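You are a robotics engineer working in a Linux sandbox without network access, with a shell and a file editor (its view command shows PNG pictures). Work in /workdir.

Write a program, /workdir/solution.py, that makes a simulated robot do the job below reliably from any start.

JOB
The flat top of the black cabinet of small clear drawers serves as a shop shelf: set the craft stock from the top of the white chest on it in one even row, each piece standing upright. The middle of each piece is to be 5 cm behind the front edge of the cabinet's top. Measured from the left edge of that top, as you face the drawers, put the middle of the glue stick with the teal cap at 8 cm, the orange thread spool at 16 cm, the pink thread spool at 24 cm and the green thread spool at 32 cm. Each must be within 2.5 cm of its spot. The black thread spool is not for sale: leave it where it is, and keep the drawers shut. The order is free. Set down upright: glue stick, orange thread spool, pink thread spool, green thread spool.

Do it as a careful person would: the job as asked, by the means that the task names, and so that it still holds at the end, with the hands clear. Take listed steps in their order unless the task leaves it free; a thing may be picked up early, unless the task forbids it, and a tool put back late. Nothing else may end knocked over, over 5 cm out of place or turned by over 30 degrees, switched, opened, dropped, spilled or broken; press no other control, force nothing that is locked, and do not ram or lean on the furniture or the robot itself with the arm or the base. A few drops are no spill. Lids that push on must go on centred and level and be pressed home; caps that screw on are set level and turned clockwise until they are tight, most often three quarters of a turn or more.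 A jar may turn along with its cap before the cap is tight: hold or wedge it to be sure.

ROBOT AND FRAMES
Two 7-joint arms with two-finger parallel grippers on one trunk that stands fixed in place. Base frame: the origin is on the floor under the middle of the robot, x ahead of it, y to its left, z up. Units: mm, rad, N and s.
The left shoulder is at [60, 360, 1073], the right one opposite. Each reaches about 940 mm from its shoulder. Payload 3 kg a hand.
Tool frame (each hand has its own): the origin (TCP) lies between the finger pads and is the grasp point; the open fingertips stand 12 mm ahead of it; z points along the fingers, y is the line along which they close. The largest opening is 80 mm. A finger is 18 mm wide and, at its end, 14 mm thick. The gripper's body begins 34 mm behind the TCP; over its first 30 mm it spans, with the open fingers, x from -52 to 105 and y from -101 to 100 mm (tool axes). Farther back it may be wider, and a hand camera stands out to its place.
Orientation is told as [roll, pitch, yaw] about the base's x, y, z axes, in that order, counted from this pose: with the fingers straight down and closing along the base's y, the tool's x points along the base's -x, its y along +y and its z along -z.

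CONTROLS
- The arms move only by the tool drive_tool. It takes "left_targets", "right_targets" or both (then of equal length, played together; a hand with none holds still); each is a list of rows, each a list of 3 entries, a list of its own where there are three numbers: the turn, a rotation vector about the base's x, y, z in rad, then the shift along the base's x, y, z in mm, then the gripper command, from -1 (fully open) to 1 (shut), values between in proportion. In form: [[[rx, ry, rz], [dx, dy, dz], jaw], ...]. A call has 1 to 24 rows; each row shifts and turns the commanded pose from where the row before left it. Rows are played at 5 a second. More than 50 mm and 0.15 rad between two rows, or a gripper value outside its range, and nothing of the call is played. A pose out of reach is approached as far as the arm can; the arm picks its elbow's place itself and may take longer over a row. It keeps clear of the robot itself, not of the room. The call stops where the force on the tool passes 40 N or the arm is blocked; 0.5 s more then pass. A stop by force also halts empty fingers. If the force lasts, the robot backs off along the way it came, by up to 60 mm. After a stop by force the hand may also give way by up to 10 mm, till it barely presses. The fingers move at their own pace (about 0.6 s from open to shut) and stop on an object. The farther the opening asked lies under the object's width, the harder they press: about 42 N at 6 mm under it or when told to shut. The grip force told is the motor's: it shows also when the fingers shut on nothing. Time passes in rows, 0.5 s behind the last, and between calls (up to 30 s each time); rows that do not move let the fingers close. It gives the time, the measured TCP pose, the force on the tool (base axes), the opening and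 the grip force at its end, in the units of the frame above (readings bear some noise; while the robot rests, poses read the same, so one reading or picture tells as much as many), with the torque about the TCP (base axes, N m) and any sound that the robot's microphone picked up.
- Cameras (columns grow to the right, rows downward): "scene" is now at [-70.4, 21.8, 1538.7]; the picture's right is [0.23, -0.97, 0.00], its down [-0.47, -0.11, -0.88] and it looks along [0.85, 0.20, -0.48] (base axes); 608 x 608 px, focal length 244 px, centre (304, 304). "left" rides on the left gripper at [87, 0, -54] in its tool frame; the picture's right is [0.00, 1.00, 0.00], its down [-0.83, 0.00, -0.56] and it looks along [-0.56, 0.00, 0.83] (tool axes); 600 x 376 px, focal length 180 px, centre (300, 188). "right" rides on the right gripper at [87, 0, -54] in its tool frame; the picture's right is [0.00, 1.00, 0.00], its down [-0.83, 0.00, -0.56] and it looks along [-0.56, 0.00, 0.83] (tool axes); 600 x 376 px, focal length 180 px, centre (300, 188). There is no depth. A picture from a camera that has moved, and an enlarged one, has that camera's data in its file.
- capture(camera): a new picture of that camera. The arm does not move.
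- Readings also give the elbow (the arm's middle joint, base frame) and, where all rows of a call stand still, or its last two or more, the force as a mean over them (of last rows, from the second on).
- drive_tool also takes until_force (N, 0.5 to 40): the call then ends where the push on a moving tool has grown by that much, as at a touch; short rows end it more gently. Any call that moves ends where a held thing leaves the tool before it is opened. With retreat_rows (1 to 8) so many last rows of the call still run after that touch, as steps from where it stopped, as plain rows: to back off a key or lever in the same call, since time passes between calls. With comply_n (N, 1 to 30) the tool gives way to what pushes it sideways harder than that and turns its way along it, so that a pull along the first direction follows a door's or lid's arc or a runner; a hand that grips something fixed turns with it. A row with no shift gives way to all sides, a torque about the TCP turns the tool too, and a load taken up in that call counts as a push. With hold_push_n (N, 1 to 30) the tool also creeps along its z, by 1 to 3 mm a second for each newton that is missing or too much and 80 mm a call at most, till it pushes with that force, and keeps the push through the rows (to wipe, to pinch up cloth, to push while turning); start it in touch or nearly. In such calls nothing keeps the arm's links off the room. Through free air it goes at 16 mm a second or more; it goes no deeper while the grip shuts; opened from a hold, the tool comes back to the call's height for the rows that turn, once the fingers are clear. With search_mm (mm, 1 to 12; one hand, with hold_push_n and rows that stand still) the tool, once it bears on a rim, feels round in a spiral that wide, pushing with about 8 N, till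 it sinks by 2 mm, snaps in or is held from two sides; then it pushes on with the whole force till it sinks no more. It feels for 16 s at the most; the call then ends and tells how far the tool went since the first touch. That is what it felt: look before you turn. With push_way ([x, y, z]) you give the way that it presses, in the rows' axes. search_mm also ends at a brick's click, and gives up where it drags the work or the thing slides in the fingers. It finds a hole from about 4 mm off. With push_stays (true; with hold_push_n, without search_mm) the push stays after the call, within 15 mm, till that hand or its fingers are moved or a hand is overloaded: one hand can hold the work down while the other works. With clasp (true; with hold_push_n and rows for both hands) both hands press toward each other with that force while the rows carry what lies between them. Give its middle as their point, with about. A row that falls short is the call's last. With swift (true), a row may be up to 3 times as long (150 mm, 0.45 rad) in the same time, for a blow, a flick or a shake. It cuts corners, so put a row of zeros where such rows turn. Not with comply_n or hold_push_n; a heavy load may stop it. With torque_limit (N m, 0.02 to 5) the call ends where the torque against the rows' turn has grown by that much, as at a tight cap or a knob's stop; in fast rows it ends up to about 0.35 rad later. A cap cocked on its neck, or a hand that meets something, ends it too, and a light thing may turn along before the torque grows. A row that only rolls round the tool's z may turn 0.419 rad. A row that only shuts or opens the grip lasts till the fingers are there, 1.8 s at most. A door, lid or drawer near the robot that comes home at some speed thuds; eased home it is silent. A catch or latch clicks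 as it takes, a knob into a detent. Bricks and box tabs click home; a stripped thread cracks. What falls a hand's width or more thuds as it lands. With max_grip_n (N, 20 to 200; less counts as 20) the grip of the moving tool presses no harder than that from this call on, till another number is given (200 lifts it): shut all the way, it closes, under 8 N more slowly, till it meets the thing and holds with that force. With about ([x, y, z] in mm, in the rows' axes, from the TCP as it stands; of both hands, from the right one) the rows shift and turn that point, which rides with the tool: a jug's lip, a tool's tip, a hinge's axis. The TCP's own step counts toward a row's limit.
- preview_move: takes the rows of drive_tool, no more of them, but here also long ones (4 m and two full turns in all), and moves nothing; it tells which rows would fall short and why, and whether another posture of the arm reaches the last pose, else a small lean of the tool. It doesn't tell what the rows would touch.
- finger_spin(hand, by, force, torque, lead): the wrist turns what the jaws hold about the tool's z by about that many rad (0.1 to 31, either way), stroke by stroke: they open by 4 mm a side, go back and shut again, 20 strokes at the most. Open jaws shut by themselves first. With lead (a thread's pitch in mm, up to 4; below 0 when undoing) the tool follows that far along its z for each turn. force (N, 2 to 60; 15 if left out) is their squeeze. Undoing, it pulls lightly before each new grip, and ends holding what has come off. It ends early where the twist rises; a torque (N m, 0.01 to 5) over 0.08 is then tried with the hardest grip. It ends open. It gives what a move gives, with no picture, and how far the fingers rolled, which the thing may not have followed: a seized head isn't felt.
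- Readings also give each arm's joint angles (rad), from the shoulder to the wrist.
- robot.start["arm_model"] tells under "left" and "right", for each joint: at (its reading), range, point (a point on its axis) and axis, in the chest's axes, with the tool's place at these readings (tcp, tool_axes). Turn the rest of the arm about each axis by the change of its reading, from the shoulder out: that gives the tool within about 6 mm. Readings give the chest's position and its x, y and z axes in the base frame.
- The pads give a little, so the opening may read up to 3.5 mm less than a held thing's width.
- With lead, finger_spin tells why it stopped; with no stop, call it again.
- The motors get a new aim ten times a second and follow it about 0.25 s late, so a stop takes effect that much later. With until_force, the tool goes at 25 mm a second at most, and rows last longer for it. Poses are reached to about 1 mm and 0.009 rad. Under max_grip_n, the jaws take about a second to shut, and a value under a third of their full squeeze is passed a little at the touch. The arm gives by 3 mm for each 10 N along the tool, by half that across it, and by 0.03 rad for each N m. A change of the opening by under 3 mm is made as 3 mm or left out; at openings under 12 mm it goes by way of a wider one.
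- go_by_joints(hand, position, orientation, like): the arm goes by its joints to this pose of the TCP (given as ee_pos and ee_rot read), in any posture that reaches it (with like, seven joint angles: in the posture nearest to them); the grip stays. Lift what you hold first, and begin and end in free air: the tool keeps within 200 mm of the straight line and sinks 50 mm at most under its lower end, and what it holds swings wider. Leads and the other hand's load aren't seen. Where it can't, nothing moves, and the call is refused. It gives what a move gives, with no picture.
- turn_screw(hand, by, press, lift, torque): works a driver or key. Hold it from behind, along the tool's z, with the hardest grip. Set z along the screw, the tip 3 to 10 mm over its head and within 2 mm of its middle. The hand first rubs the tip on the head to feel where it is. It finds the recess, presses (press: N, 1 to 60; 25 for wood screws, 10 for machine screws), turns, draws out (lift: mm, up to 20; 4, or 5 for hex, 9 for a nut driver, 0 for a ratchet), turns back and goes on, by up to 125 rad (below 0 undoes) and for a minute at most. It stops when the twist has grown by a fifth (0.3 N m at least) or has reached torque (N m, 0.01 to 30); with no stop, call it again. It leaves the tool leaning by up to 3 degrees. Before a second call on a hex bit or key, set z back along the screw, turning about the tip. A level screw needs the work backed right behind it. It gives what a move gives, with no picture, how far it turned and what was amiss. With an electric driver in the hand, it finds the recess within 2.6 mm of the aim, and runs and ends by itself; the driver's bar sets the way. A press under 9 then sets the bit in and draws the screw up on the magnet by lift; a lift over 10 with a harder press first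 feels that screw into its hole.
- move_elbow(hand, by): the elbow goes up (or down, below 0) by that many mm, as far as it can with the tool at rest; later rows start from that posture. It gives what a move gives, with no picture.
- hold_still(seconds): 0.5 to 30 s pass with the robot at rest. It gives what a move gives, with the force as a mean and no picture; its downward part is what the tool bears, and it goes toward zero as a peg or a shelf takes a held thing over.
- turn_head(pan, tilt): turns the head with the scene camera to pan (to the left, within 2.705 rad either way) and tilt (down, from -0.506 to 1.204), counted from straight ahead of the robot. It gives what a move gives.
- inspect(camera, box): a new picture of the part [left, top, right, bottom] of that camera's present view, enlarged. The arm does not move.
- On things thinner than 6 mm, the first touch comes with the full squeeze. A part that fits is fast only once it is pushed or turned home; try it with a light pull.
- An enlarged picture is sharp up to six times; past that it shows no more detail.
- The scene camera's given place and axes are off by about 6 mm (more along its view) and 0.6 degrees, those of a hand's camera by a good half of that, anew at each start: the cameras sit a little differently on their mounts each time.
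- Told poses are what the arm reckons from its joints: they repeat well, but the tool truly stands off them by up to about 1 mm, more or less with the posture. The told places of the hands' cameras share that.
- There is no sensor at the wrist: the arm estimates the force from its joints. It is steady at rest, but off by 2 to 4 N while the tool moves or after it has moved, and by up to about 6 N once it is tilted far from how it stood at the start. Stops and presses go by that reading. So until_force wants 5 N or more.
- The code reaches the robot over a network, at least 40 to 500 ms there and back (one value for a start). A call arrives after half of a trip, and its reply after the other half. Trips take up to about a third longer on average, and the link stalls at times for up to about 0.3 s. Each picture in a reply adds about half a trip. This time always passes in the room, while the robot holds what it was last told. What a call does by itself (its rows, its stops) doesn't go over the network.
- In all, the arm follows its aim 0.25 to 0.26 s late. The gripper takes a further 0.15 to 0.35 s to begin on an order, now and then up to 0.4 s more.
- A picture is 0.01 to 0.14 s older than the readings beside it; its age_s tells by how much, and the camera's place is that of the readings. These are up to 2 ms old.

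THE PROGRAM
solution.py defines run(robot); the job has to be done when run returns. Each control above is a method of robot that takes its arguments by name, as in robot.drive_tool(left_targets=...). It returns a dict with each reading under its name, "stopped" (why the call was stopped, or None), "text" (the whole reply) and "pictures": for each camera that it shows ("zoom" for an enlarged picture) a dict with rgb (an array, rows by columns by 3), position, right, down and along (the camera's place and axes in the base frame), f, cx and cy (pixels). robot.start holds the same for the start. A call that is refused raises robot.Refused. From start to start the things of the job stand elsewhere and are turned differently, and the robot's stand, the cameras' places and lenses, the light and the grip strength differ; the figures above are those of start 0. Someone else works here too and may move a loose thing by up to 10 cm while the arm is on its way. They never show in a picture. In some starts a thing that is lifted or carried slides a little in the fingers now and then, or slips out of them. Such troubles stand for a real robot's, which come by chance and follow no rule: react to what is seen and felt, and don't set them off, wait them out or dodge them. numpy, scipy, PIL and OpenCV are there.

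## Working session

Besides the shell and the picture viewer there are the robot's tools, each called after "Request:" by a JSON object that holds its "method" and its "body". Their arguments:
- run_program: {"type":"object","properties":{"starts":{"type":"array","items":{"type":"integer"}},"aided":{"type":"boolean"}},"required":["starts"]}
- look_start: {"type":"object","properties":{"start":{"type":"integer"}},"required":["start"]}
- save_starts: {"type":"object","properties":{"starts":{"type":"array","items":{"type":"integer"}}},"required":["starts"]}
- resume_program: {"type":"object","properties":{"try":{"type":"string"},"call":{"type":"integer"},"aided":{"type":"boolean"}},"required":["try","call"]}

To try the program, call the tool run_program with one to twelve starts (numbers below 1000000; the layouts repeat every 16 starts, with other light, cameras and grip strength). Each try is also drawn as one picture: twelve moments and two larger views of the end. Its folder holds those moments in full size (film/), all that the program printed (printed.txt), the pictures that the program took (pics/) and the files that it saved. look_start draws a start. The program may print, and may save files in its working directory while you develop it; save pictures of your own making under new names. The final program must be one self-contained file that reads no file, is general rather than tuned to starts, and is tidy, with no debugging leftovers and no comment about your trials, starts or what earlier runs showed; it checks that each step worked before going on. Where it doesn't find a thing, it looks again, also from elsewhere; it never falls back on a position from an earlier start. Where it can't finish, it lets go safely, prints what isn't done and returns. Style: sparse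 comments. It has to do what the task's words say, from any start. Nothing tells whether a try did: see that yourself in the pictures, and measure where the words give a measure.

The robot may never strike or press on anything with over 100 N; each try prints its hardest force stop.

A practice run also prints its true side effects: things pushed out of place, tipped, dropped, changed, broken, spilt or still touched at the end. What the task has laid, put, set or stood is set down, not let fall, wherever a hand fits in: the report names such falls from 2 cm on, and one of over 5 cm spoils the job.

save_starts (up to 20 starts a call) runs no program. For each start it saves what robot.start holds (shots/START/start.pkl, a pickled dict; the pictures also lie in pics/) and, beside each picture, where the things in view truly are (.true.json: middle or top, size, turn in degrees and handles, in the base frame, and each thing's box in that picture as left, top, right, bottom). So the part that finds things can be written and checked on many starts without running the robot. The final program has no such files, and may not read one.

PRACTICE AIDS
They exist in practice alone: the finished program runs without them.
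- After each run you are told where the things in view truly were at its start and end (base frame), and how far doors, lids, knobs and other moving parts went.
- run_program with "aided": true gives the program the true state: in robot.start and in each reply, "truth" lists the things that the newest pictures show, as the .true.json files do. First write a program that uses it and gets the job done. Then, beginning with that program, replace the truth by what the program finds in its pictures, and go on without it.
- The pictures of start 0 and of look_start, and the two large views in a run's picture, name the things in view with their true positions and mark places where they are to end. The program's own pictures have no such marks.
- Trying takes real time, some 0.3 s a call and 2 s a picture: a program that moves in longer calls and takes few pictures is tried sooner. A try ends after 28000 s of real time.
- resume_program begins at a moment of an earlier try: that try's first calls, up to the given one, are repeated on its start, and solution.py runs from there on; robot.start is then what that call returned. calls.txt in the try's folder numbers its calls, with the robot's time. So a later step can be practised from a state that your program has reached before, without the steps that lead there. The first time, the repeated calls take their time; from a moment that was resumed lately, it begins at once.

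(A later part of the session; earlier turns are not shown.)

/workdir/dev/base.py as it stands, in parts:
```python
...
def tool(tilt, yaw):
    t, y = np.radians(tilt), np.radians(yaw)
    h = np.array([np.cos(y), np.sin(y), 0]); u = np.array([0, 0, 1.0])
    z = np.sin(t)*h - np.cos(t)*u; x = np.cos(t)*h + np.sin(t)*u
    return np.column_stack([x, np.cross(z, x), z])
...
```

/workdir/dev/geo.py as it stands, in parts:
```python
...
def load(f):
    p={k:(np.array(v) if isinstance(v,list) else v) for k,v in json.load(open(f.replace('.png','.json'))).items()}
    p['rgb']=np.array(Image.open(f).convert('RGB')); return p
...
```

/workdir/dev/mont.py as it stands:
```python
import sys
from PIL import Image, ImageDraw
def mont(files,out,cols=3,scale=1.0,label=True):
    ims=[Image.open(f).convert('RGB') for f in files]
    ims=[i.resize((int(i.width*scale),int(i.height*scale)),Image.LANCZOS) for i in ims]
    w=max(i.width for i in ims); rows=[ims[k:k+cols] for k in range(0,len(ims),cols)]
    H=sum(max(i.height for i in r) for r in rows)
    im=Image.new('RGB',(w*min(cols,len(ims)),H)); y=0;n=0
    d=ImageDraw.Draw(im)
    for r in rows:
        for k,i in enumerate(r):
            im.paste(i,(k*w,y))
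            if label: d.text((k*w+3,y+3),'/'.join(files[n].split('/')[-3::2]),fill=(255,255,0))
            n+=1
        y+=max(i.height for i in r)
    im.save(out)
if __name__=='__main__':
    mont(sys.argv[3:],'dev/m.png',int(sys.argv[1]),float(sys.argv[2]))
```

```bash
mkdir -p /workdir/dev/parts; cd /workdir; cat > dev/parts/1_head.py <<'EOF'
"""Sets a glue stick and three thread spools in a row on top of the drawer cabinet.

The left arm does the work. The row is at the end of its reach, so each piece is taken
with a leaning hand, the camera uppermost. A pose is [x, y, z, tilt, heading]: the TCP in
mm, the fingers' lean from straight down and the way they lean to, both in degrees.
"""
from dataclasses import dataclass, field, replace

import cv2
import numpy as np
from scipy.optimize import least_squares, minimize
from scipy.spatial.transform import Rotation

UP = np.array([0.0, 0.0, 1.0])
FINGERS_DOWN = np.diag([-1.0, 1.0, -1.0])

ROW_DEPTH = 50.0
ROW = {"green thread spool": 320.0, "pink thread spool": 240.0,
       "orange thread spool": 160.0, "glue stick": 80.0}

CABINET_WIDTH, CABINET_DEPTH, CABINET_HEIGHT = 400.0, 160.0, 300.0
CHEST_LEDGE, CHEST_SIDE = 275.0, 100.0  # how far the chest's top juts out round the cabinet

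PAD = 3.0  # the middle of the pads lies this far ahead of the TCP
OPENING = 52.0


class Trouble(Exception):
    """A step did not work out."""


def unit(v):
    v = np.asarray(v, float)
    return v / np.linalg.norm(v, axis=-1, keepdims=True)


def level(heading):
    a = np.radians(heading)
    return np.stack([np.cos(a), np.sin(a), np.zeros_like(a)], -1)


def tool_axes(pose):
    """The tool's x, y and z as the columns of a matrix, for one pose or many."""
    pose = np.asarray(pose, float)
    tilt, ahead = np.radians(pose[..., 3:4]), level(pose[..., 4])
    x = np.cos(tilt) * ahead + np.sin(tilt) * UP
    z = np.sin(tilt) * ahead - np.cos(tilt) * UP
    return np.stack([x, np.cross(z, x), z], -1)


def shifted(pose, by):
    pose = np.array(pose, float)
    pose[..., :3] += by
    return pose


@dataclass(frozen=True)
class Shape:
    radius: float
    height: float
    grip: float  # height at which the pads take it
    tilts: tuple  # leans of the hand that keep the palm clear of its top


SPOOL = Shape(14.0, 43.0, 24.0, tuple(range(0, 60, 5)))
STICK = Shape(13.0, 91.0, 54.0, (60, 65))
SHAPES = {"green thread spool": SPOOL, "pink thread spool": SPOOL, "orange thread spool": SPOOL,
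          "glue stick": STICK, "black thread spool": SPOOL}


@dataclass
class Piece:
    name: str
    foot: np.ndarray
    axis: np.ndarray = field(default_factory=UP.copy)

    @property
    def shape(self):
        return SHAPES[self.name]

    @property
    def middle(self):
        return self.at(self.shape.height / 2)

    @property
    def upright(self):
        return self.axis[2] > 0.9

    def at(self, height):
        return self.foot + np.multiply.outer(height, self.axis)

    def across(self):
        a = unit(np.cross(self.axis, [1.0, 0, 0] if abs(self.axis[2]) > 0.7 else UP))
        return a, np.cross(self.axis, a)

    def ring(self, radius, n):
        a, b = self.across()
        turn = np.arange(n)[:, None] * 2 * np.pi / n
        return radius * (np.cos(turn) * a + np.sin(turn) * b)

    def skin(self):
        heights = np.linspace(0, self.shape.height, int(self.shape.height / 8) + 2)
        return (self.at(heights)[:, None] + self.ring(self.shape.radius, 10)).reshape(-1, 3)


@dataclass
class Cabinet:
    """Its frame starts at the top's front left corner: x runs back, y to the left, z up."""
    corner: np.ndarray
    yaw: float

    @property
    def axes(self):
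        return np.array([level(self.yaw), level(self.yaw + 90), UP])

    @property
    def top(self):
        return self.corner[2]

    @property
    def chest(self):
        return self.corner[2] - CABINET_HEIGHT

    def to_base(self, points):
        return self.corner + np.asarray(points, float) @ self.axes

    def to_local(self, points):
        return (points - self.corner) @ self.axes.T

    def spot(self, name):
        return self.to_base([ROW_DEPTH, -ROW[name], 0])

    def carries(self, point):
        return point[2] > self.top - 30

    def home(self, tilt=30.0):
        return np.array([*self.to_base([-170, -180, 60]), tilt, 0.0])
EOF
cat > dev/parts/3_plan.py <<'EOF'


# ---------------------------------------------------------------- planning

FAR = 3000.0
# Space to keep out of, in the cabinet's frame, as rows of low and high corner.
FURNITURE = np.array([
    [[-8, -CABINET_WIDTH, -FAR], [FAR, 0, -20]],  # drawers with their pulls
    [[0, -CABINET_WIDTH, -FAR], [FAR, 0, 0]],
    [[-CHEST_LEDGE - 10, -FAR, -FAR], [FAR, FAR, -CABINET_HEIGHT]],
    [[-FAR, CHEST_SIDE + 35, -FAR], [FAR, FAR, FAR]],  # side wall
    [[CABINET_DEPTH, -FAR, -FAR], [FAR, FAR, FAR]],  # back wall
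    [[-FAR, CHEST_SIDE - 15, -FAR], [-400, FAR, -170]],  # window sill
    [[-FAR, -FAR, -FAR], [FAR, -CABINET_WIDTH - CHEST_SIDE - 50, -190]],  # table and its load
    [[-50, -FAR, 370], [FAR, FAR, FAR]],  # wall shelf
    [[100, -FAR, 200], [FAR, FAR, FAR]],  # its brackets
])


def hand_boxes(opening):
    gap = opening / 2
    return np.array([
        [[-22, -102, -65], [22, 102, -34]], [[-32, -104, -108], [32, 104, -60]],
        [[-35, -100, -137], [35, 92, -108]], [[-52, -17, -80], [-25, 17, -44]],
        [[30, -8, -95], [80, 8, -62]], [[78, -14, -80], [96, 14, -48]],
        [[90, -14, -76], [108, 14, -60]],
        [[-9, gap, -8], [9, gap + 14, 12]], [[-9, -gap - 14, -8], [9, -gap, 12]],
        [[-11, gap, -34], [11, gap + 26, -8]], [[-11, -gap - 26, -34], [11, -gap, -8]]], float)


def box_edges(boxes):
    """The corners of boxes, and points along their edges in y."""
    return np.array([[x, y, z] for low, high in boxes for x in (low[0], high[0])
                     for z in (low[2], high[2])
                     for y in np.linspace(low[1], high[1], 2 + int((high[1] - low[1]) / 40))])


def box_distance(points, boxes):
    """Signed distance from the nearest box to each point."""
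    best = np.full(points.shape[:-1], np.inf, np.float32)
    x, y, z = np.moveaxis(points.astype(np.float32), -1, 0)
    for low, high in boxes.astype(np.float32):
        a, b, c = (np.maximum(l - v, v - h) for v, l, h in zip((x, y, z), low, high))
        outside = np.sqrt(np.maximum(a, 0) ** 2 + np.maximum(b, 0) ** 2 + np.maximum(c, 0) ** 2)
        best = np.minimum(best, outside + np.minimum(np.maximum(np.maximum(a, b), c), 0))
    return best


class Arm:
    """Kinematics of the left arm for many postures at once, its links as spheres."""

    def __init__(self, start):
        model, axes = start["arm_model"]["left"], np.array(start["chest axes"])
        origin = np.array(start["chest position"])
        self.zero, self.range = np.array(model["at"]), np.array(model["range"])
        self.points = origin + np.array(model["point"]) @ axes
        self.axes = unit(np.array(model["axis"]) @ axes)
        self.tcp = origin + np.array(model["tcp"]) @ axes
        self.tool = (np.array(model["tool_axes"]) @ axes).T
        elbow, wrist = self.points[3], self.points[4]
        back, side = self.axes[4], -self.axes[5]
        self.spheres = [(3, elbow + s * self.axes[3], 62) for s in (-45, 45)]
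        self.spheres += [(4, wrist + b * back + s * side, r) for b, s, r in (
            (330, 0, 62), (260, 0, 60), (195, 30, 58), (135, 72, 44), (70, 85, 44), (0, 75, 58),
            (0, 0, 54))]
        self.spheres += [(5, self.tcp - d * self.tool[:, 2], 50) for d in (150, 195, 240)]
        self.radii = np.array([r for _, _, r in self.spheres])

    def forward(self, q):
        """TCP, tool axes, Jacobian (in m and rad) and the spheres' centres."""
        turn, shift = np.tile(np.eye(3), (len(q), 1, 1)), np.zeros((len(q), 3))
        links, points, axes = [], [], []
        for i, (point, axis) in enumerate(zip(self.points, self.axes)):
            points.append(turn @ point + shift)
            axes.append(turn @ axis)
            turn = turn @ Rotation.from_rotvec(np.outer(q[:, i] - self.zero[i], axis)).as_matrix()
            shift = points[-1] - turn @ point
            links.append((turn, shift))
        tcp, points, axes = turn @ self.tcp + shift, np.stack(points, 1), np.stack(axes, 1)
        jacobian = np.concatenate([np.cross(axes, tcp[:, None] - points) / 1000, axes], 2)
        centres = np.stack([links[i][0] @ c + links[i][1] for i, c, _ in self.spheres], 1)
        return tcp, turn @ self.tool, jacobian.transpose(0, 2, 1), centres

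    def track(self, q, poses):
        """One step to nearby poses with the least joint motion, as the controller makes it.
        Gives the joints, the spheres, and how far the posture is from a limit (1 will do)."""
        want = tool_axes(poses)
        for last in (False, False, False, True):
            tcp, axes, jacobian, centres = self.forward(q)
            twist = 0.5 * np.cross(axes, want, axis=1).sum(2)
            error = np.concatenate([(poses[:, :3] - tcp) / 1000, twist], 1)
            if not last:
                square = jacobian @ jacobian.transpose(0, 2, 1) + 1e-5 * np.eye(6)
                step = np.einsum("nji,nj->ni", jacobian,
                                 np.linalg.solve(square, error[..., None])[..., 0])
                q = q + step / np.maximum(1, np.abs(step).max(1, keepdims=True) / 0.4)
        to_limit = np.minimum(q - self.range[:, 0], self.range[:, 1] - q).min(1)
        ease = np.minimum(to_limit / 0.25, np.linalg.svd(jacobian, compute_uv=False)[:, -1] / 0.025)
        return q, centres, np.where(np.abs(error).max(1) < 0.002, ease, 0)


def stride(a, b):
    """Length of the way between poses in mm, a degree counting as 4 mm."""
    d = np.abs(b - a)
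    return np.maximum(np.linalg.norm(d[..., :3], axis=-1), 4 * np.hypot(d[..., 3], d[..., 4]))


@dataclass
class Move:
    """How to take a piece and set it down: the ways from home to each of the two poses."""
    to_pick: np.ndarray
    to_place: np.ndarray
    room: float


class Planner:
    ROOMY, ENOUGH, LEAST = 18.0, 9.0, 4.0  # clearances in mm

    def __init__(self, arm, cabinet, home_joints):
        self.arm, self.cabinet, self.home_joints = arm, cabinet, home_joints

    def ways(self, poses):
        """Waypoints from home to poses that all lie over the chest or all over the cabinet."""
        poses = np.atleast_2d(poses)
        home = np.tile(self.cabinet.home(), (len(poses), 1))
        if self.cabinet.carries(poses[0]):
            home[:, 3] = poses[:, 3]
            over = shifted(poses, 22 * UP)
            before = shifted(poses, self.cabinet.axes.T @ [-110, 0, 45])
            return np.stack([home, before, over, poses], 1)
        high = shifted(poses, 120 * UP)
        return np.stack([home, high, shifted(poses, 60 * UP), poses], 1)

    def hand_room(self, poses, others, opening=OPENING):
        boxes, axes = hand_boxes(opening), tool_axes(poses)
        edges = poses[:, None, :3] + box_edges(boxes) @ axes.transpose(0, 2, 1)
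        # The surfaces' heights are known better than anything else: count them as roomier.
        room = box_distance(self.cabinet.to_local(edges) + 5 * UP, FURNITURE).min(1)
        for piece in others:
            near = np.linalg.norm(poses[:, :3] - piece.middle, axis=1) < 230
            if near.any():
                skin = (piece.skin() - poses[near, None, :3]) @ axes[near]
                room[near] = np.minimum(room[near], box_distance(skin, boxes).min(1))
        return room

    def arm_room(self, centres, others):
        room = box_distance(self.cabinet.to_local(centres), FURNITURE)
        for piece in others:
            core = piece.at(np.linspace(0, piece.shape.height, 4))
            gap = np.linalg.norm(centres[:, :, None] - core, axis=3).min(2) - piece.shape.radius
            room = np.minimum(room, gap)
        return (room - self.arm.radii).min(1) - 10

    def way_room(self, ways, others, joints=None, start=None):
        """Least clearance along each way, or less where the arm comes near its limits."""
        joints = self.home_joints if joints is None else joints
        start = self.cabinet.home() if start is None else start
        q, here = np.tile(joints, (len(ways), 1)), np.tile(start, (len(ways), 1))
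        room = np.full(len(ways), self.ROOMY)
        for there in ways.transpose(1, 0, 2):
            n = int(stride(here, there).max() / 30) + 1
            for k in range(1, n + 1):
                live = room > 0
                if not live.any():
                    return room
                poses = (here + (there - here) * k / n)[live]
                q[live], centres, ease = self.arm.track(q[live], poses)
                room[live] = np.min([room[live], self.hand_room(poses, others),
                                     self.arm_room(centres, others),
                                     self.ENOUGH + 20 * (ease - 1)], 0)
            here = there
        return room

    def best_ways(self, poses, others):
        """For each tilt among the poses, the clearest way to one of them: {tilt: (room, way)}."""
        poses = poses[self.hand_room(poses, others) > self.LEAST]
        if not len(poses):
            return {}
        ways = self.ways(poses)
        room = self.way_room(ways, others)
        outward = poses[0, :2] - self.arm.points[0, :2]
        merit = room - np.abs(poses[:, 4] - np.degrees(np.arctan2(outward[1], outward[0]))) / 25
        merit[room < self.LEAST] -= 100
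        best = {}
        for i in np.argsort(merit):
            best[poses[i, 3]] = room[i], ways[i]
        return best

    @staticmethod
    def poses_at(point, tilts, headings):
        """Poses with the middle of the pads at a point."""
        poses = np.array([[*point, tilt, heading] for tilt in tilts for heading in headings], float)
        return shifted(poses, -PAD * tool_axes(poses)[:, :, 2])

    def headings(self, point):
        if self.cabinet.carries(point):
            return np.arange(-30, 46, 7.5)
        return np.arange(-45, 226, 15.0)

    def picks(self, piece, others):
        point = piece.at(piece.shape.grip)
        tilts = piece.shape.tilts
        return self.best_ways(self.poses_at(point, tilts, self.headings(point)), others)

    def move(self, piece, foot, others, picks=None):
        """The best way to bring a piece upright to a new place, or None."""
        picks = self.picks(piece, others) if picks is None else picks
        picks = {tilt: pick for tilt, pick in picks.items() if pick[0] >= self.LEAST}
        if not picks:
            return None
        point = foot + piece.shape.grip * UP
        places = self.best_ways(self.poses_at(point, list(picks), self.headings(point)), others)
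        moves = [Move(picks[tilt][1], way, min(room, picks[tilt][0]))
                 for tilt, (room, way) in places.items() if room >= self.LEAST]
        return max(moves, default=None, key=lambda m: m.room - abs(m.to_pick[-1, 3] - 40) / 10
                   - abs(m.to_pick[-1, 4]) / 40)
EOF
cat > dev/lay.py <<'EOF'
import numpy as np
L={0:((908,250),(621,410),(591,336),(573,175),(734,119)),
1:((908,200),(614,360),(724,328),(665,141),(691,30)),
2:((908,200),(601,360),(574,270),(681,82),(644,33)),
3:((908,250),(585,410),(624,269),(597,177),(648,79)),
4:((908,250),(684,410),(709,357),(647,189),(675,116)),
5:((908,200),(667,360),(717,322),(681,168),(589,55)),
6:((958,200),(672,360),(775,246),(711,164),(781,84)),
7:((908,200),(615,360),(578,230),(599,92),(676,69)),
8:((958,250),(722,410),(736,346),(627,166),(833,88)),
9:((908,200),(585,360),(666,272),(597,79),(742,39)),
10:((908,200),(648,327),(719,295),(680,111),(600,58)),
11:((908,200),(697,360),(578,308),(602,104),(719,83)),
12:((908,200),(648,333),(617,244),(615,125),(585,34)),
13:((908,200),(614,360),(703,230),(686,111),(770,88)),
14:((908,250),(616,410),(705,313),(657,160),(747,113)),
15:((908,200),(591,360),(668,275),(681,122),(652,38))}
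NAMES=["glue stick","orange thread spool","pink thread spool","green thread spool"]
EOF
cat > dev/tplan.py <<'EOF'
import sys,pickle,time; sys.path.insert(0,'dev')
exec(open('dev/parts/1_head.py').read()+open('dev/parts/3_plan.py').read())
from lay import *
np.set_printoptions(precision=2,suppress=True,linewidth=200)
def setup(s):
    st=pickle.load(open(f'shots/{s}/start.pkl','rb')); arm=Arm(st)
    c=L[s][0]; cab=Cabinet(np.array([c[0]-80,c[1]+200,1120.]),0.)
    q=np.array([st['left_joint angles']]); here=np.array([*st['left_ee_pos'],0,180.]); there=cab.home()
    for k in range(1,41): q,_,e=arm.track(q,(here+(there-here)*k/40)[None])
    P={n:Piece(n,np.array([*p,820.])) for n,p in zip(NAMES,L[s][1:])}
    P['black thread spool']=Piece('black thread spool',np.array([c[0]-297,c[1]-220,820.]))
    return Planner(arm,cab,q[0]),cab,P
if __name__=='__main__':
  for s in map(int,sys.argv[1:]):
    pl,cab,P=setup(s); print(s,pl.home_joints)
    todo=list(ROW)
    while todo:
        t=time.time();best=None
        for n in todo:
            m=pl.move(P[n],cab.spot(n),[p for k,p in P.items() if k!=n])
            if m is None: print('    x',n); continue
            if best is None or m.room>best[1].room: best=n,m
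            if m.room>=pl.ENOUGH: break
            print('    low',n,m.room)
        if best is None: print('  STUCK',todo); break
        n,m=best; print('  ',n,'room %.1f'%m.room,m.to_pick[-1],m.to_place[-1],'%.1fs'%(time.time()-t)); P[n].foot=cab.spot(n); todo.remove(n)
EOF
python3 dev/tplan.py 0 1 2 3 4 5 6 7 8 9 10 11 12 13 14 15
```

```text
0 [ 0.21 -0.13 -0.05  2.12 -0.15  0.64 -2.89]
   green thread spool room 16.3 [732.07 119.   846.3   40.     0.  ] [ 876.14  130.5  1146.3    40.    -15.  ] 0.3s
   pink thread spool room 16.3 [571.07 175.   846.3   40.     0.  ] [ 876.14  210.5  1146.3    40.    -15.  ] 0.6s
   orange thread spool room 16.3 [588.95 335.45 846.12  45.    15.  ] [ 875.9   290.28 1146.12   45.     -7.5 ] 0.4s
   glue stick room 16.4 [618.75 408.7  875.5   60.    30.  ] [ 875.42  369.66 1175.5    60.      7.5 ] 0.2s
1 [ 0.23 -0.1   0.02  2.08 -0.2   0.66 -2.77]
   green thread spool room 13.9 [690.14  28.51 846.46  35.    60.  ] [ 876.41   80.66 1146.46   35.    -22.5 ] 0.4s
   pink thread spool room 16.3 [663.07 141.   846.3   40.     0.  ] [ 876.14  160.5  1146.3    40.    -15.  ] 0.5s
   orange thread spool room 16.9 [722.73 328.   846.72  25.     0.  ] [ 876.78  240.33 1146.72   25.    -15.  ] 0.2s
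   glue stick room 18.0 [611.75 358.7  875.5   60.    30.  ] [ 875.4  320.  1175.5   60.     0. ] 0.2s
2 [ 0.28 -0.1  -0.03  2.07 -0.21  0.66 -2.76]
    x green thread spool
    low pink thread spool 5.350985527038574
   orange thread spool room 16.5 [572.28 270.   846.46  35.     0.  ] [ 876.29  240.22 1146.46   35.     -7.5 ] 1.0s
    x green thread spool
    low pink thread spool 5.310774803161621
   glue stick room 18.0 [598.75 358.7  875.5   60.    30.  ] [ 875.4  320.  1175.5   60.     0. ] 0.8s
    x green thread spool
    low pink thread spool 5.310774803161621
   pink thread spool room 5.3 [679.78  81.67 846.72  25.    15.  ] [ 876.78  160.33 1146.72   25.    -15.  ] 0.6s
   green thread spool room 13.8 [645.22  34.22 846.46  35.   225.  ] [ 876.28   80.   1146.46   35.      0.  ] 0.3s
3 [ 0.48 -0.13 -0.31  2.11 -0.2   0.65 -2.85]
    low green thread spool 6.7747802734375
   pink thread spool room 16.3 [595.07 177.   846.3   40.     0.  ] [ 876.09  210.25 1146.3    40.     -7.5 ] 0.9s
   green thread spool room 13.4 [649.22  80.22 846.46  35.   225.  ] [ 876.34  129.55 1146.46   35.     15.  ] 0.4s
   orange thread spool room 14.6 [622.5 269.  846.6  30.    0. ] [ 876.51  290.2  1146.6    30.     -7.5 ] 0.6s
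   glue stick room 16.4 [582.75 408.7  875.5   60.    30.  ] [ 875.42  369.66 1175.5    60.      7.5 ] 0.2s
4 [ 0.44 -0.13 -0.27  2.11 -0.19  0.64 -2.85]
   green thread spool room 16.7 [673.94 114.94 846.6   30.    45.  ] [ 876.55  130.39 1146.6    30.    -15.  ] 0.5s
   pink thread spool room 16.3 [644.88 189.   846.12  45.     0.  ] [ 875.9   210.28 1146.12   45.     -7.5 ] 0.6s
   orange thread spool room 13.9 [708.5  355.14 846.3   40.    75.  ] [ 876.07  290.   1146.3    40.      0.  ] 0.3s
   glue stick room 16.4 [681.75 408.7  875.5   60.    30.  ] [ 875.42  369.66 1175.5    60.      7.5 ] 0.1s
5 [ 0.29 -0.1  -0.04  2.07 -0.21  0.66 -2.76]
   green thread spool room 16.3 [587.14  55.5  846.3   40.   -15.  ] [ 876.22   80.74 1146.3    40.    -22.5 ] 0.5s
   pink thread spool room 16.3 [679.07 168.   846.3   40.     0.  ] [ 876.14  160.5  1146.3    40.    -15.  ] 0.6s
    low orange thread spool 8.151395797729492
   glue stick room 12.1 [664.75 358.7  875.5   60.    30.  ] [ 875.4  320.  1175.5   60.     0. ] 0.3s
    low orange thread spool 6.447566986083984
   orange thread spool room 6.4 [714.95 321.45 846.12  45.    15.  ] [ 875.9   239.72 1146.12   45.      7.5 ] 0.3s
6 [ 0.25  0.05 -0.02  1.9  -0.18  0.68 -2.8 ]
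   green thread spool room 16.1 [779.37  82.37 845.93  50.    45.  ] [ 925.78   80.59 1145.93   50.    -15.  ] 0.3s
   pink thread spool room 16.3 [708.95 163.45 846.12  45.    15.  ] [ 925.95  160.55 1146.12   45.    -15.  ] 0.6s
   orange thread spool room 16.3 [772.95 245.45 846.12  45.    15.  ] [ 925.9   240.28 1146.12   45.     -7.5 ] 0.4s
   glue stick room 18.0 [669.75 358.7  875.5   60.    30.  ] [ 925.4  320.  1175.5   60.     0. ] 0.2s
7 [ 0.25 -0.1   0.    2.08 -0.2   0.66 -2.76]
   green thread spool room 16.5 [676.    67.28 846.46  35.    90.  ] [ 876.41   80.66 1146.46   35.    -22.5 ] 0.4s
   pink thread spool room 16.3 [597.07  92.   846.3   40.     0.  ] [ 876.14  160.5  1146.3    40.    -15.  ] 0.5s
   orange thread spool room 15.7 [576.07 230.   846.3   40.     0.  ] [ 876.09  240.25 1146.3    40.     -7.5 ] 0.6s
   glue stick room 18.0 [612.75 358.7  875.5   60.    30.  ] [ 875.4  320.  1175.5   60.     0. ] 0.2s
8 [ 0.16  0.02 -0.02  1.94 -0.12  0.66 -2.92]
    low green thread spool 6.0192413330078125
   pink thread spool room 16.3 [625.07 166.   846.3   40.     0.  ] [ 926.09  210.25 1146.3    40.     -7.5 ] 0.8s
   green thread spool room 14.4 [830.7   88.   845.93  50.     0.  ] [ 925.72  129.7  1145.93   50.      7.5 ] 0.1s
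   orange thread spool room 16.3 [734.94 344.16 846.12  45.    60.  ] [ 925.9   290.28 1146.12   45.     -7.5 ] 0.3s
   glue stick room 18.0 [719.75 408.7  875.5   60.    30.  ] [ 925.4  370.  1175.5   60.     0. ] 0.2s
9 [ 0.26 -0.1  -0.01  2.08 -0.2   0.66 -2.76]
   green thread spool room 16.3 [740.14  39.5  846.3   40.   -15.  ] [ 876.22   80.74 1146.3    40.    -22.5 ] 0.4s
   pink thread spool room 16.3 [595.14  79.5  846.3   40.   -15.  ] [ 876.14  160.5  1146.3    40.    -15.  ] 0.5s
   orange thread spool room 16.3 [664.94 270.16 846.12  45.    60.  ] [ 875.9   240.28 1146.12   45.     -7.5 ] 0.4s
   glue stick room 18.0 [582.75 358.7  875.5   60.    30.  ] [ 875.4  320.  1175.5   60.     0. ] 0.2s
10 [ 0.32 -0.1  -0.07  2.07 -0.21  0.66 -2.76]
   green thread spool room 16.3 [598.14  58.5  846.3   40.   -15.  ] [ 876.22   80.74 1146.3    40.    -22.5 ] 0.5s
   pink thread spool room 16.1 [678.07 111.   846.3   40.     0.  ] [ 876.14  160.5  1146.3    40.    -15.  ] 0.5s
    low orange thread spool 7.054059982299805
   glue stick room 18.0 [645.75 325.7  875.5   60.    30.  ] [ 875.4  320.  1175.5   60.     0. ] 0.4s
    low orange thread spool 6.447566986083984
   orange thread spool room 6.4 [716.95 294.45 846.12  45.    15.  ] [ 875.9   239.72 1146.12   45.      7.5 ] 0.4s
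11 [ 0.19 -0.1   0.06  2.08 -0.19  0.66 -2.77]
   green thread spool room 16.3 [717.33  83.96 846.3   40.   -30.  ] [ 876.22   80.74 1146.3    40.    -22.5 ] 0.5s
   pink thread spool room 16.5 [600.28 104.   846.46  35.     0.  ] [ 876.34  160.45 1146.46   35.    -15.  ] 0.8s
   orange thread spool room 16.3 [575.95 307.45 846.12  45.    15.  ] [ 875.9   240.28 1146.12   45.     -7.5 ] 0.6s
   glue stick room 18.0 [694.75 358.7  875.5   60.    30.  ] [ 875.4  320.  1175.5   60.     0. ] 0.1s
12 [ 0.25 -0.1  -0.    2.08 -0.2   0.66 -2.76]
   green thread spool room 13.3 [583.14  34.5  846.3   40.   -15.  ] [ 876.22   80.74 1146.3    40.    -22.5 ] 0.4s
   pink thread spool room 16.3 [613.07 125.   846.3   40.     0.  ] [ 876.14  160.5  1146.3    40.    -15.  ] 0.6s
   orange thread spool room 15.7 [615.07 244.   846.3   40.     0.  ] [ 876.09  240.25 1146.3    40.     -7.5 ] 0.4s
   glue stick room 18.0 [645.75 331.7  875.5   60.    30.  ] [ 875.4  320.  1175.5   60.     0. ] 0.2s
13 [ 0.26 -0.1  -0.01  2.07 -0.2   0.66 -2.76]
    low green thread spool 5.578550338745117
   pink thread spool room 16.3 [684.07 111.   846.3   40.     0.  ] [ 876.14  160.5  1146.3    40.    -15.  ] 0.6s
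   green thread spool room 16.3 [767.88  88.   846.12  45.     0.  ] [ 875.9    79.72 1146.12   45.      7.5 ] 0.1s
   orange thread spool room 16.3 [700.95 229.45 846.12  45.    15.  ] [ 875.9   240.28 1146.12   45.     -7.5 ] 0.5s
   glue stick room 18.0 [611.75 358.7  875.5   60.    30.  ] [ 875.4  320.  1175.5   60.     0. ] 0.2s
14 [ 0.44 -0.13 -0.27  2.11 -0.19  0.65 -2.85]
   green thread spool room 16.5 [745.28 113.   846.46  35.     0.  ] [ 876.34  130.45 1146.46   35.    -15.  ] 0.2s
   pink thread spool room 16.3 [655.16 158.94 846.12  45.    30.  ] [ 875.9   210.28 1146.12   45.     -7.5 ] 0.6s
   orange thread spool room 14.5 [703.78 311.78 846.46  35.    45.  ] [ 876.29  290.22 1146.46   35.     -7.5 ] 0.4s
   glue stick room 16.4 [613.75 408.7  875.5   60.    30.  ] [ 875.42  369.66 1175.5    60.      7.5 ] 0.2s
15 [ 0.14 -0.1   0.11  2.08 -0.18  0.66 -2.78]
    low green thread spool 8.099048614501953
   pink thread spool room 14.8 [679.7  121.25 846.6   30.    30.  ] [ 876.55  160.39 1146.6    30.    -15.  ] 0.9s
    low green thread spool 4.8061676025390625
   orange thread spool room 16.5 [667.14 273.51 846.46  35.    60.  ] [ 876.34  240.45 1146.46   35.    -15.  ] 0.9s
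    low green thread spool 4.8061676025390625
   glue stick room 18.0 [588.75 358.7  875.5   60.    30.  ] [ 875.4  320.  1175.5   60.     0. ] 0.7s
    low green thread spool 4.8061676025390625
   green thread spool room 4.8 [650.33  38.96 846.3   40.   -30.  ] [ 876.14   79.5  1146.3    40.     15.  ] 0.5s
```

```bash
cd /workdir; df -h /workdir | tail -1; cat > dev/parts/4_motion.py <<'EOF'


# ---------------------------------------------------------------- moving

class Hand:
    """The left hand: drives it through poses and keeps its newest readings."""

    def __init__(self, robot):
        self.robot, self.readings, self.opening = robot, robot.start, 80.0

    @property
    def position(self):
        return np.array(self.readings["left_ee_pos"])

    @property
    def axes(self):
        return Rotation.from_euler("xyz", self.readings["left_ee_rot"]).as_matrix() @ FINGERS_DOWN

    @property
    def pose(self):
        _, y, z = self.axes.T
        heading = (np.degrees(np.arctan2(y[0], -y[1])) + 80) % 360 - 80
        tilt = np.degrees(np.arctan2(z @ level(heading), -z[2]))
        return np.array([*self.position, tilt, heading])

    @property
    def joints(self):
        return np.array(self.readings["left_joint angles"])

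    @property
    def width(self):
        return self.readings["left_grip_width"]

    def play(self, poses, **options):
        """One row to each pose. Gives the reason of a stop, or None."""
        for first in range(0, len(poses), 24):
            position, axes, rows = self.position, self.axes, []
            for pose in poses[first:first + 24]:
                turn = Rotation.from_matrix(tool_axes(pose) @ axes.T).as_rotvec()
                rows.append([turn.tolist(), (pose[:3] - position).tolist(), 1 - self.opening / 40])
                position, axes = pose[:3], tool_axes(pose)
            self.readings = self.robot.drive_tool(left_targets=rows, **options)
            if self.readings["stopped"]:
                return self.readings["stopped"]
        return None

    def go(self, *waypoints, step=28.0):
        """Through the waypoints, slowing at each of them."""
        poses, here = [], self.pose
        for there in np.vstack(waypoints):
            n = int(np.ceil(1.3 * stride(here, there) / step))
            share = np.arange(1, n + 1) / n
            share -= 0.3 * np.sin(2 * np.pi * share) / (2 * np.pi)
            poses += list(here + np.outer(share, there - here))
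            here = there
        stopped = self.play(poses)
        if stopped or stride(self.pose, here) > 12:
            raise Trouble(f"the hand did not get there ({stopped or 'out of reach'})")

    def feel_down(self, depth, step, force):
        """Sinks until it touches something. Tells whether it did."""
        pose, n = self.pose, int(np.ceil(depth / step))
        poses = [shifted(pose, -UP * depth * k / n) for k in range(1, n + 1)]
        return self.play(poses, until_force=force) is not None

    def set_opening(self, opening):
        self.opening = opening
        still = [[0, 0, 0], [0, 0, 0], 1 - opening / 40]
        self.readings = self.robot.drive_tool(left_targets=[still] * 3)
EOF
cat > dev/aided1.py <<'EOF'

import json
def run(robot):
    hand = Hand(robot); arm = Arm(robot.start); log=[]
    def truth(r): return r.get('truth') or []
    def things(r):
        t=r.get('truth')
        if isinstance(t,dict): t=t.get('things',t)
        return t or []
    T=things(robot.start)
    c=[t for t in T if t['name']=='button cabinet top'][0]['top']
    cab=Cabinet(np.array([c[0]-80,c[1]+200,c[2]]),0.)
    sp=sorted({tuple(t['centre']) for t in T if t['name']=='thread spool'},key=lambda p:-p[1])
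    P={n:Piece(n,np.array([p[0],p[1],820.])) for n,p in zip(['orange thread spool','pink thread spool','green thread spool'],sp)}
    g=[t for t in T if t['name']=='glue stick'][0]['centre']
    P['glue stick']=Piece('glue stick',np.array([g[0],g[1],820.]))
    P['black thread spool']=Piece('black thread spool',np.array([c[0]-297,c[1]-220,820.]))
    def look(tag,cam='left',box=None,show=None):
        r=robot.capture(camera=cam) if box is None else robot.inspect(camera=cam,box=box)
        T=[t for t in things(r) if t['name'] in('thread spool','glue stick')]
        log.append(dict(tag=tag,cam=cam,truth=T,pose=hand.pose.tolist(),pos=hand.position.tolist(),axes=hand.axes.tolist(),width=hand.width,cab=c))
        json.dump(log,open('log.json','w'))
        if show:
            kind='glue stick' if show=='glue stick' else 'thread spool'
            ts=sorted([t for t in T if t['name']==kind],key=lambda t:np.linalg.norm(t['centre']-hand.position))
            if ts: print('   ',tag,'in tool',np.round((ts[0]['centre']-hand.position)@hand.axes,1),'tilt',ts[0]['tilt'],'at',ts[0]['centre'],'w',hand.width,'t',hand.readings['clock'])
            else: print('   ',tag,'not seen',hand.width)
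        return T
    def update(T,name):
        kind='glue stick' if name=='glue stick' else 'thread spool'
        for n,p in P.items():
            k='glue stick' if n=='glue stick' else 'thread spool'
            ts=[t for t in T if t['name']==k and all(np.linalg.norm(t['centre']-o.middle)>8 for m,o in P.items() if m!=n)]
            if not ts: continue
            t=min(ts,key=lambda t:np.linalg.norm(t['centre']-p.middle)); d=np.linalg.norm(t['centre'][:2]-p.middle[:2])
            if d<130 and abs(t['centre'][2]-p.middle[2])<40:
                if d>3: print('   MOVED',n,p.foot,t['centre'],t['tilt'])
                p.foot=np.array([*t['centre'][:2],p.foot[2]])
    p0=np.array(robot.start['right_ee_pos']); d=(np.array([400,-330,1350])-p0)/12
    hand.readings=robot.drive_tool(right_targets=[[[0,0,0],d.tolist(),-1]]*12)
    hand.go([*cab.to_base([-290,-200,190]),-20,180]); look('over'); look('over',box=[150,20,450,260])
    hand.go([*cab.to_base([-270,-180,100]),0,90],cab.home())
    pl=Planner(arm,cab,hand.joints)
    hand.set_opening(OPENING)
    update(look('home',box=[150,60,450,248]),'')
    for y in(-60,-340):
        hand.go([*cab.to_base([-190,y,-60]),30,0]); update(look('survey'),'')
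    hand.go(cab.home())
    todo=list(ROW); tries=0
    while todo and tries<8:
        tries+=1; best=None
        for n in todo:
            m=pl.move(P[n],cab.spot(n),[p for k,p in P.items() if k!=n])
            if m is None: continue
            if best is None or m.room>best[1].room: best=n,m
            if m.room>=pl.ENOUGH: break
        if best is None: print('STUCK'); break
        n,m=best; print(n,round(m.room,1),np.round(m.to_pick[-1]),np.round(m.to_place[-1]))
        before={k:p.foot.copy() for k,p in P.items()}
        moved=lambda: max(np.linalg.norm(p.foot-before[k]) for k,p in P.items())>3
        hand.go(m.to_pick[:2]); update(look('high',show=n),n)
        if moved(): hand.go(cab.home()); continue
        hand.go(m.to_pick[2]); update(look('low',show=n),n)
        if moved(): hand.go(m.to_pick[1],cab.home()); continue
        hand.go(m.to_pick[3],step=12); update(look('at',show=n),n)
        print('    joints',hand.joints)
        hand.set_opening(0); look('shut',show=n)
        hand.go(m.to_pick[1],step=20); look('lifted',show=n)
        if hand.width>10:
            hand.go(m.to_place[:2]); look('before',show=n)
        if hand.width>10:
            hand.go(m.to_place[2],step=20); look('above',show=n)
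        if hand.width<10:
            print('   LOST',hand.readings['text'][-300:]); hand.set_opening(OPENING)
            if hand.position[2]>1100 and hand.position[0]>cab.corner[0]-20: hand.go(m.to_place[1])
            hand.go(cab.home()); print(look('lost')); look('lost','scene'); todo.remove(n); continue
        hand.go(shifted(m.to_place[3],8*UP),step=8)
        hit=hand.feel_down(20,2,6); print('    touch',hit,np.round(hand.position-m.to_place[3][:3],1),hand.readings['left_contact_force'],hand.joints)
        look('down',show=n)
        hand.set_opening(OPENING); look('open',show=n)
        hand.go(shifted(m.to_place[3],-60*tool_axes(m.to_place[3])[:,2]),step=12); look('back',show=n)
        hand.go(m.to_place[1],cab.home())
        P[n].foot=cab.spot(n); todo.remove(n)
    hand.go([*cab.to_base([-90,-200,130]),55,0]); print([(t['centre'],t['tilt']) for t in look('final')])
EOF
cat dev/parts/1_head.py dev/parts/3_plan.py dev/parts/4_motion.py dev/aided1.py > solution.py
```

```text
/dev/vda        252G  1.5G   80G   2% /
```

Request:
{"method": "run_program", "body": {"starts": [0], "aided": true}}

```text
start 0: the program ran to its end; ended at 166 s after 103 calls; force stops 0; side effects: none; picture: runs/005_start0/film.png
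truly, at the start (base frame, mm): glue stick middle [621.0, 410.0, 861.0], turned -90.0 degrees; button cabinet top top [908.0, 250.0, 1120.0], turned -90.0 degrees; thread spool middle [591.0, 336.0, 841.0], turned -107.0 degrees; thread spool middle [573.0, 175.0, 841.0], turned 176.0 degrees; thread spool middle [734.0, 119.0, 841.0], turned -27.0 degrees
truly, at the end (base frame, mm): glue stick middle [878.0, 369.0, 1161.0], turned -113.0 degrees; button cabinet top top [908.0, 250.0, 1120.0], turned -90.0 degrees; thread spool middle [878.0, 290.0, 1141.0], turned -129.0 degrees; thread spool middle [878.0, 209.0, 1141.0], turned 161.0 degrees; thread spool middle [878.0, 129.0, 1141.0], turned -42.0 degrees; glue stick cap middle [878.0, 369.0, 1200.0], turned -113.0 degrees; top second button cabinet drawer middle [903.0, 298.0, 1068.0], slid to 0.0 (shut 0.0, open 125.0); top third button cabinet drawer middle [903.0, 201.0, 1068.0], slid to 0.0 (shut 0.0, open 125.0); top left button cabinet drawer middle [903.0, 395.0, 1068.0], slid to 0.0 (shut 0.0, open 125.0); top right button cabinet drawer middle [903.0, 104.0, 1068.0], slid to 0.0 (shut 0.0, open 125.0); second second button cabinet drawer middle [903.0, 298.0, 995.0], slid to 0.0 (shut 0.0, open 125.0); second third button cabinet drawer middle [903.0, 201.0, 995.0], slid to 0.0 (shut 0.0, open 125.0); knitting pattern book middle [875.0, 250.0, 1543.0], turned -90.0 degrees; pattern book front half middle [875.0, 250.0, 1549.0], turned to -0.0 degrees (shut 0.0, open 180.0); second left button cabinet drawer middle [903.0, 395.0, 995.0], slid to 0.0 (shut 0.0, open 125.0); second right button cabinet drawer middle [903.0, 104.0, 995.0], slid to 0.0 (shut 0.0, open 125.0)
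truly, parts that move: pattern book front half turns from 0 (shut) to 180 (open) degrees: -0 at the start, -0 to -0 on the way, -0 at the end; top second button cabinet drawer slides from 0 (shut) to 125 (open) mm: 0 at the start, 0 to 0 on the way, 0 at the end; top third button cabinet drawer slides from 0 (shut) to 125 (open) mm: 0 at the start, 0 to 0 on the way, 0 at the end; top left button cabinet drawer slides from 0 (shut) to 125 (open) mm: 0 at the start, 0 to 0 on the way, 0 at the end; second second button cabinet drawer slides from 0 (shut) to 125 (open) mm: 0 at the start, 0 to 0 on the way, 0 at the end; top right button cabinet drawer slides from 0 (shut) to 125 (open) mm: 0 at the start, 0 to 0 on the way, 0 at the end; second third button cabinet drawer slides from 0 (shut) to 125 (open) mm: 0 at the start, 0 to 0 on the way, 0 at the end; second left button cabinet drawer slides from 0 (shut) to 125 (open) mm: 0 at the start, 0 to 0 on the way, 0 at the end
 [-1.6  0.6  5.6] tilt 0 at [878.0, 209.0, 1141.0] w 15.9 t 88.5
    open in tool [-1.7  0.5  5.6] tilt 0 at [878.0, 209.0, 1141.0] w 51.9 t 90.6
    back in tool [-0.8  0.7 65.9] tilt 0 at [878.0, 209.0, 1141.0] w 51.9 t 93.2
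orange thread spool 16.3 [589. 335. 846.  45.  15.] [ 876.  290. 1146.   45.   -8.]
    high in tool [-87.5  -1.2  90.7] tilt 0 at [591.0, 336.0, 841.0] w 51.9 t 100.1
    low in tool [-44.5   0.4  47.4] tilt 0 at [591.0, 336.0, 841.0] w 51.9 t 101.9
    at in tool [-1.9  0.1  4.5] tilt 0 at [591.0, 336.0, 841.0] w 51.9 t 104.5
    joints [-0.093  0.321  0.117  2.332 -2.466  0.356 -0.469]
    shut in tool [-1.8  0.1  4.6] tilt 0 at [591.0, 336.0, 841.0] w 15.9 t 107.0
    lifted in tool [-1.3  0.7  5. ] tilt 0 at [591.0, 336.0, 962.0] w 15.9 t 109.9
    before in tool [-0.9 -0.2  4.6] tilt 0 at [769.0, 290.0, 1187.0] w 15.9 t 114.5
    above in tool [-1.5 -0.1  4.8] tilt 0 at [878.0, 290.0, 1164.0] w 15.9 t 117.3
    touch True [-0.1  0.1 -0.4] [-1.0, 2.1, 2.1] [ 0.211  0.513 -0.15   1.471  0.23   0.384 -3.341]
    down in tool [-1.   0.1  4.2] tilt 0 at [878.0, 290.0, 1142.0] w 15.9 t 121.5
    open in tool [-1.7  0.   5. ] tilt 0 at [878.0, 290.0, 1141.0] w 51.9 t 123.7
    back in tool [-1.7 -0.5 64.2] tilt 0 at [878.0, 290.0, 1141.0] w 51.9 t 126.4
glue stick 16.4 [619. 409. 876.  60.  30.] [ 875.  370. 1176.   60.    8.]
    high in tool [-116.2   -1.4   69.1] tilt 0 at [621.0, 410.0, 861.0] w 51.9 t 133.2
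    low in tool [-62.7   0.7  39.8] tilt 0 at [621.0, 410.0, 861.0] w 51.9 t 135.0
    at in tool [-10.9   0.1   9.5] tilt 0 at [621.0, 410.0, 861.0] w 51.9 t 137.7
    joints [-0.061  0.295  0.042  2.365 -2.384  0.66  -0.384]
    shut in tool [-10.8   0.2   9.4] tilt 0 at [621.0, 410.0, 861.0] w 24.0 t 140.0
    lifted in tool [-10.2   0.2   9.2] tilt 0 at [621.0, 410.0, 982.0] w 24.0 t 142.8
    before in tool [-10.7   0.    9.9] tilt 1 at [769.0, 370.0, 1206.0] w 24.0 t 148.0
    above in tool [-10.6   0.3   9.2] tilt 0 at [878.0, 370.0, 1184.0] w 24.0 t 150.8
    touch True [-0.5 -0.9 -0.1] [-0.7, 2.6, 2.9] [-0.037  0.473 -0.037  1.559 -0.677  0.077 -2.421]
    down in tool [-10.1   0.2   9.3] tilt 0 at [878.0, 369.0, 1162.0] w 24.0 t 154.9
    open in tool [-11.    0.2   9.8] tilt 0 at [878.0, 369.0, 1161.0] w 51.9 t 157.2
    back in tool [-10.3   1.4  68.3] tilt 0 at [878.0, 369.0, 1161.0] w 51.9 t 159.8
[([878.0, 369.0, 1161.0], 0), ([878.0, 290.0, 1141.0], 0), ([878.0, 209.0, 1141.0], 0), ([878.0, 129.0, 1141.0], 0)]
```

```bash
cd /workdir; R=runs/005_start0; head -32 $R/printed.txt; F=($(ls $R/pics/*.png | tail -n +4)); echo ${#F[@]}; python3 dev/mont.py 3 1 ${F[@]:0:15}
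```

```text
green thread spool 16.3 [732. 119. 846.  40.   0.] [ 876.  130. 1146.   40.  -15.]
    high in tool [-78.8  -1.2  97.6] tilt 0 at [734.0, 119.0, 841.0] w 51.9 t 31.6
    low in tool [-40.7   0.9  51.6] tilt 0 at [734.0, 119.0, 841.0] w 51.9 t 33.4
    at in tool [-1.7 -0.3  5. ] tilt 0 at [734.0, 119.0, 841.0] w 51.9 t 36.1
    joints [ 0.714  0.768 -0.517  1.826 -1.045 -0.08  -1.623]
    shut in tool [-0.9 -0.2  4.1] tilt 0 at [734.0, 119.0, 842.0] w 15.9 t 38.6
    lifted in tool [-1.3 -0.1  3.7] tilt 0 at [733.0, 119.0, 962.0] w 15.9 t 41.6
    before in tool [-1.6  0.1  5.2] tilt 0 at [768.0, 130.0, 1187.0] w 15.9 t 47.2
    above in tool [-1.1  0.3  5.1] tilt 0 at [878.0, 130.0, 1163.0] w 15.9 t 50.0
    touch True [ 0.6 -0.8 -0.3] [-2.2, 2.6, 1.6] [ 0.283  0.648 -0.009  1.204 -0.014  0.593 -3.119]
    down in tool [-0.7  0.1  4.6] tilt 0 at [879.0, 129.0, 1142.0] w 15.9 t 54.1
    open in tool [-2.1  0.4  4.8] tilt 0 at [878.0, 129.0, 1141.0] w 51.9 t 56.4
    back in tool [-0.6  0.7 65.6] tilt 0 at [878.0, 129.0, 1141.0] w 51.9 t 59.0
pink thread spool 16.3 [571. 175. 846.  40.   0.] [ 876.  210. 1146.   40.  -15.]
    high in tool [-80.1   0.3  97. ] tilt 0 at [573.0, 175.0, 841.0] w 51.9 t 66.7
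    low in tool [-40.   -0.7  51.5] tilt 0 at [573.0, 175.0, 841.0] w 51.9 t 68.6
    at in tool [-1.9  0.5  5.2] tilt 0 at [573.0, 175.0, 841.0] w 51.9 t 71.2
    joints [ 0.089  0.358  0.206  2.281 -2.213  0.297 -0.737]
    shut in tool [-1.2 -0.6  4.6] tilt 0 at [573.0, 176.0, 842.0] w 15.9 t 73.7
    lifted in tool [-1.4  0.7  4.9] tilt 0 at [573.0, 175.0, 961.0] w 15.9 t 76.5
    before in tool [-1.3  0.2  5.3] tilt 0 at [768.0, 209.0, 1187.0] w 15.9 t 81.3
    above in tool [-1.   0.1  4.9] tilt 1 at [879.0, 211.0, 1163.0] w 15.9 t 84.1
    touch True [-0.2 -0.3  0. ] [-2.8, 2.2, 1.4] [ 0.244  0.569 -0.089  1.333  0.178  0.548 -3.334]
    down in tool [-1.6  0.6  5.6] tilt 0 at [878.0, 209.0, 1141.0] w 15.9 t 88.5
    open in tool [-1.7  0.5  5.6] tilt 0 at [878.0, 209.0, 1141.0] w 51.9 t 90.6
    back in tool [-0.8  0.7 65.9] tilt 0 at [878.0, 209.0, 1141.0] w 51.9 t 93.2
orange thread spool 16.3 [589. 335. 846.  45.  15.] [ 876.  290. 1146.   45.   -8.]
    high in tool [-87.5  -1.2  90.7] tilt 0 at [591.0, 336.0, 841.0] w 51.9 t 100.1
    low in tool [-44.5   0.4  47.4] tilt 0 at [591.0, 336.0, 841.0] w 51.9 t 101.9
    at in tool [-1.9  0.1  4.5] tilt 0 at [591.0, 336.0, 841.0] w 51.9 t 104.5
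    joints [-0.093  0.321  0.117  2.332 -2.466  0.356 -0.469]
    shut in tool [-1.8  0.1  4.6] tilt 0 at [591.0, 336.0, 841.0] w 15.9 t 107.0
46
```

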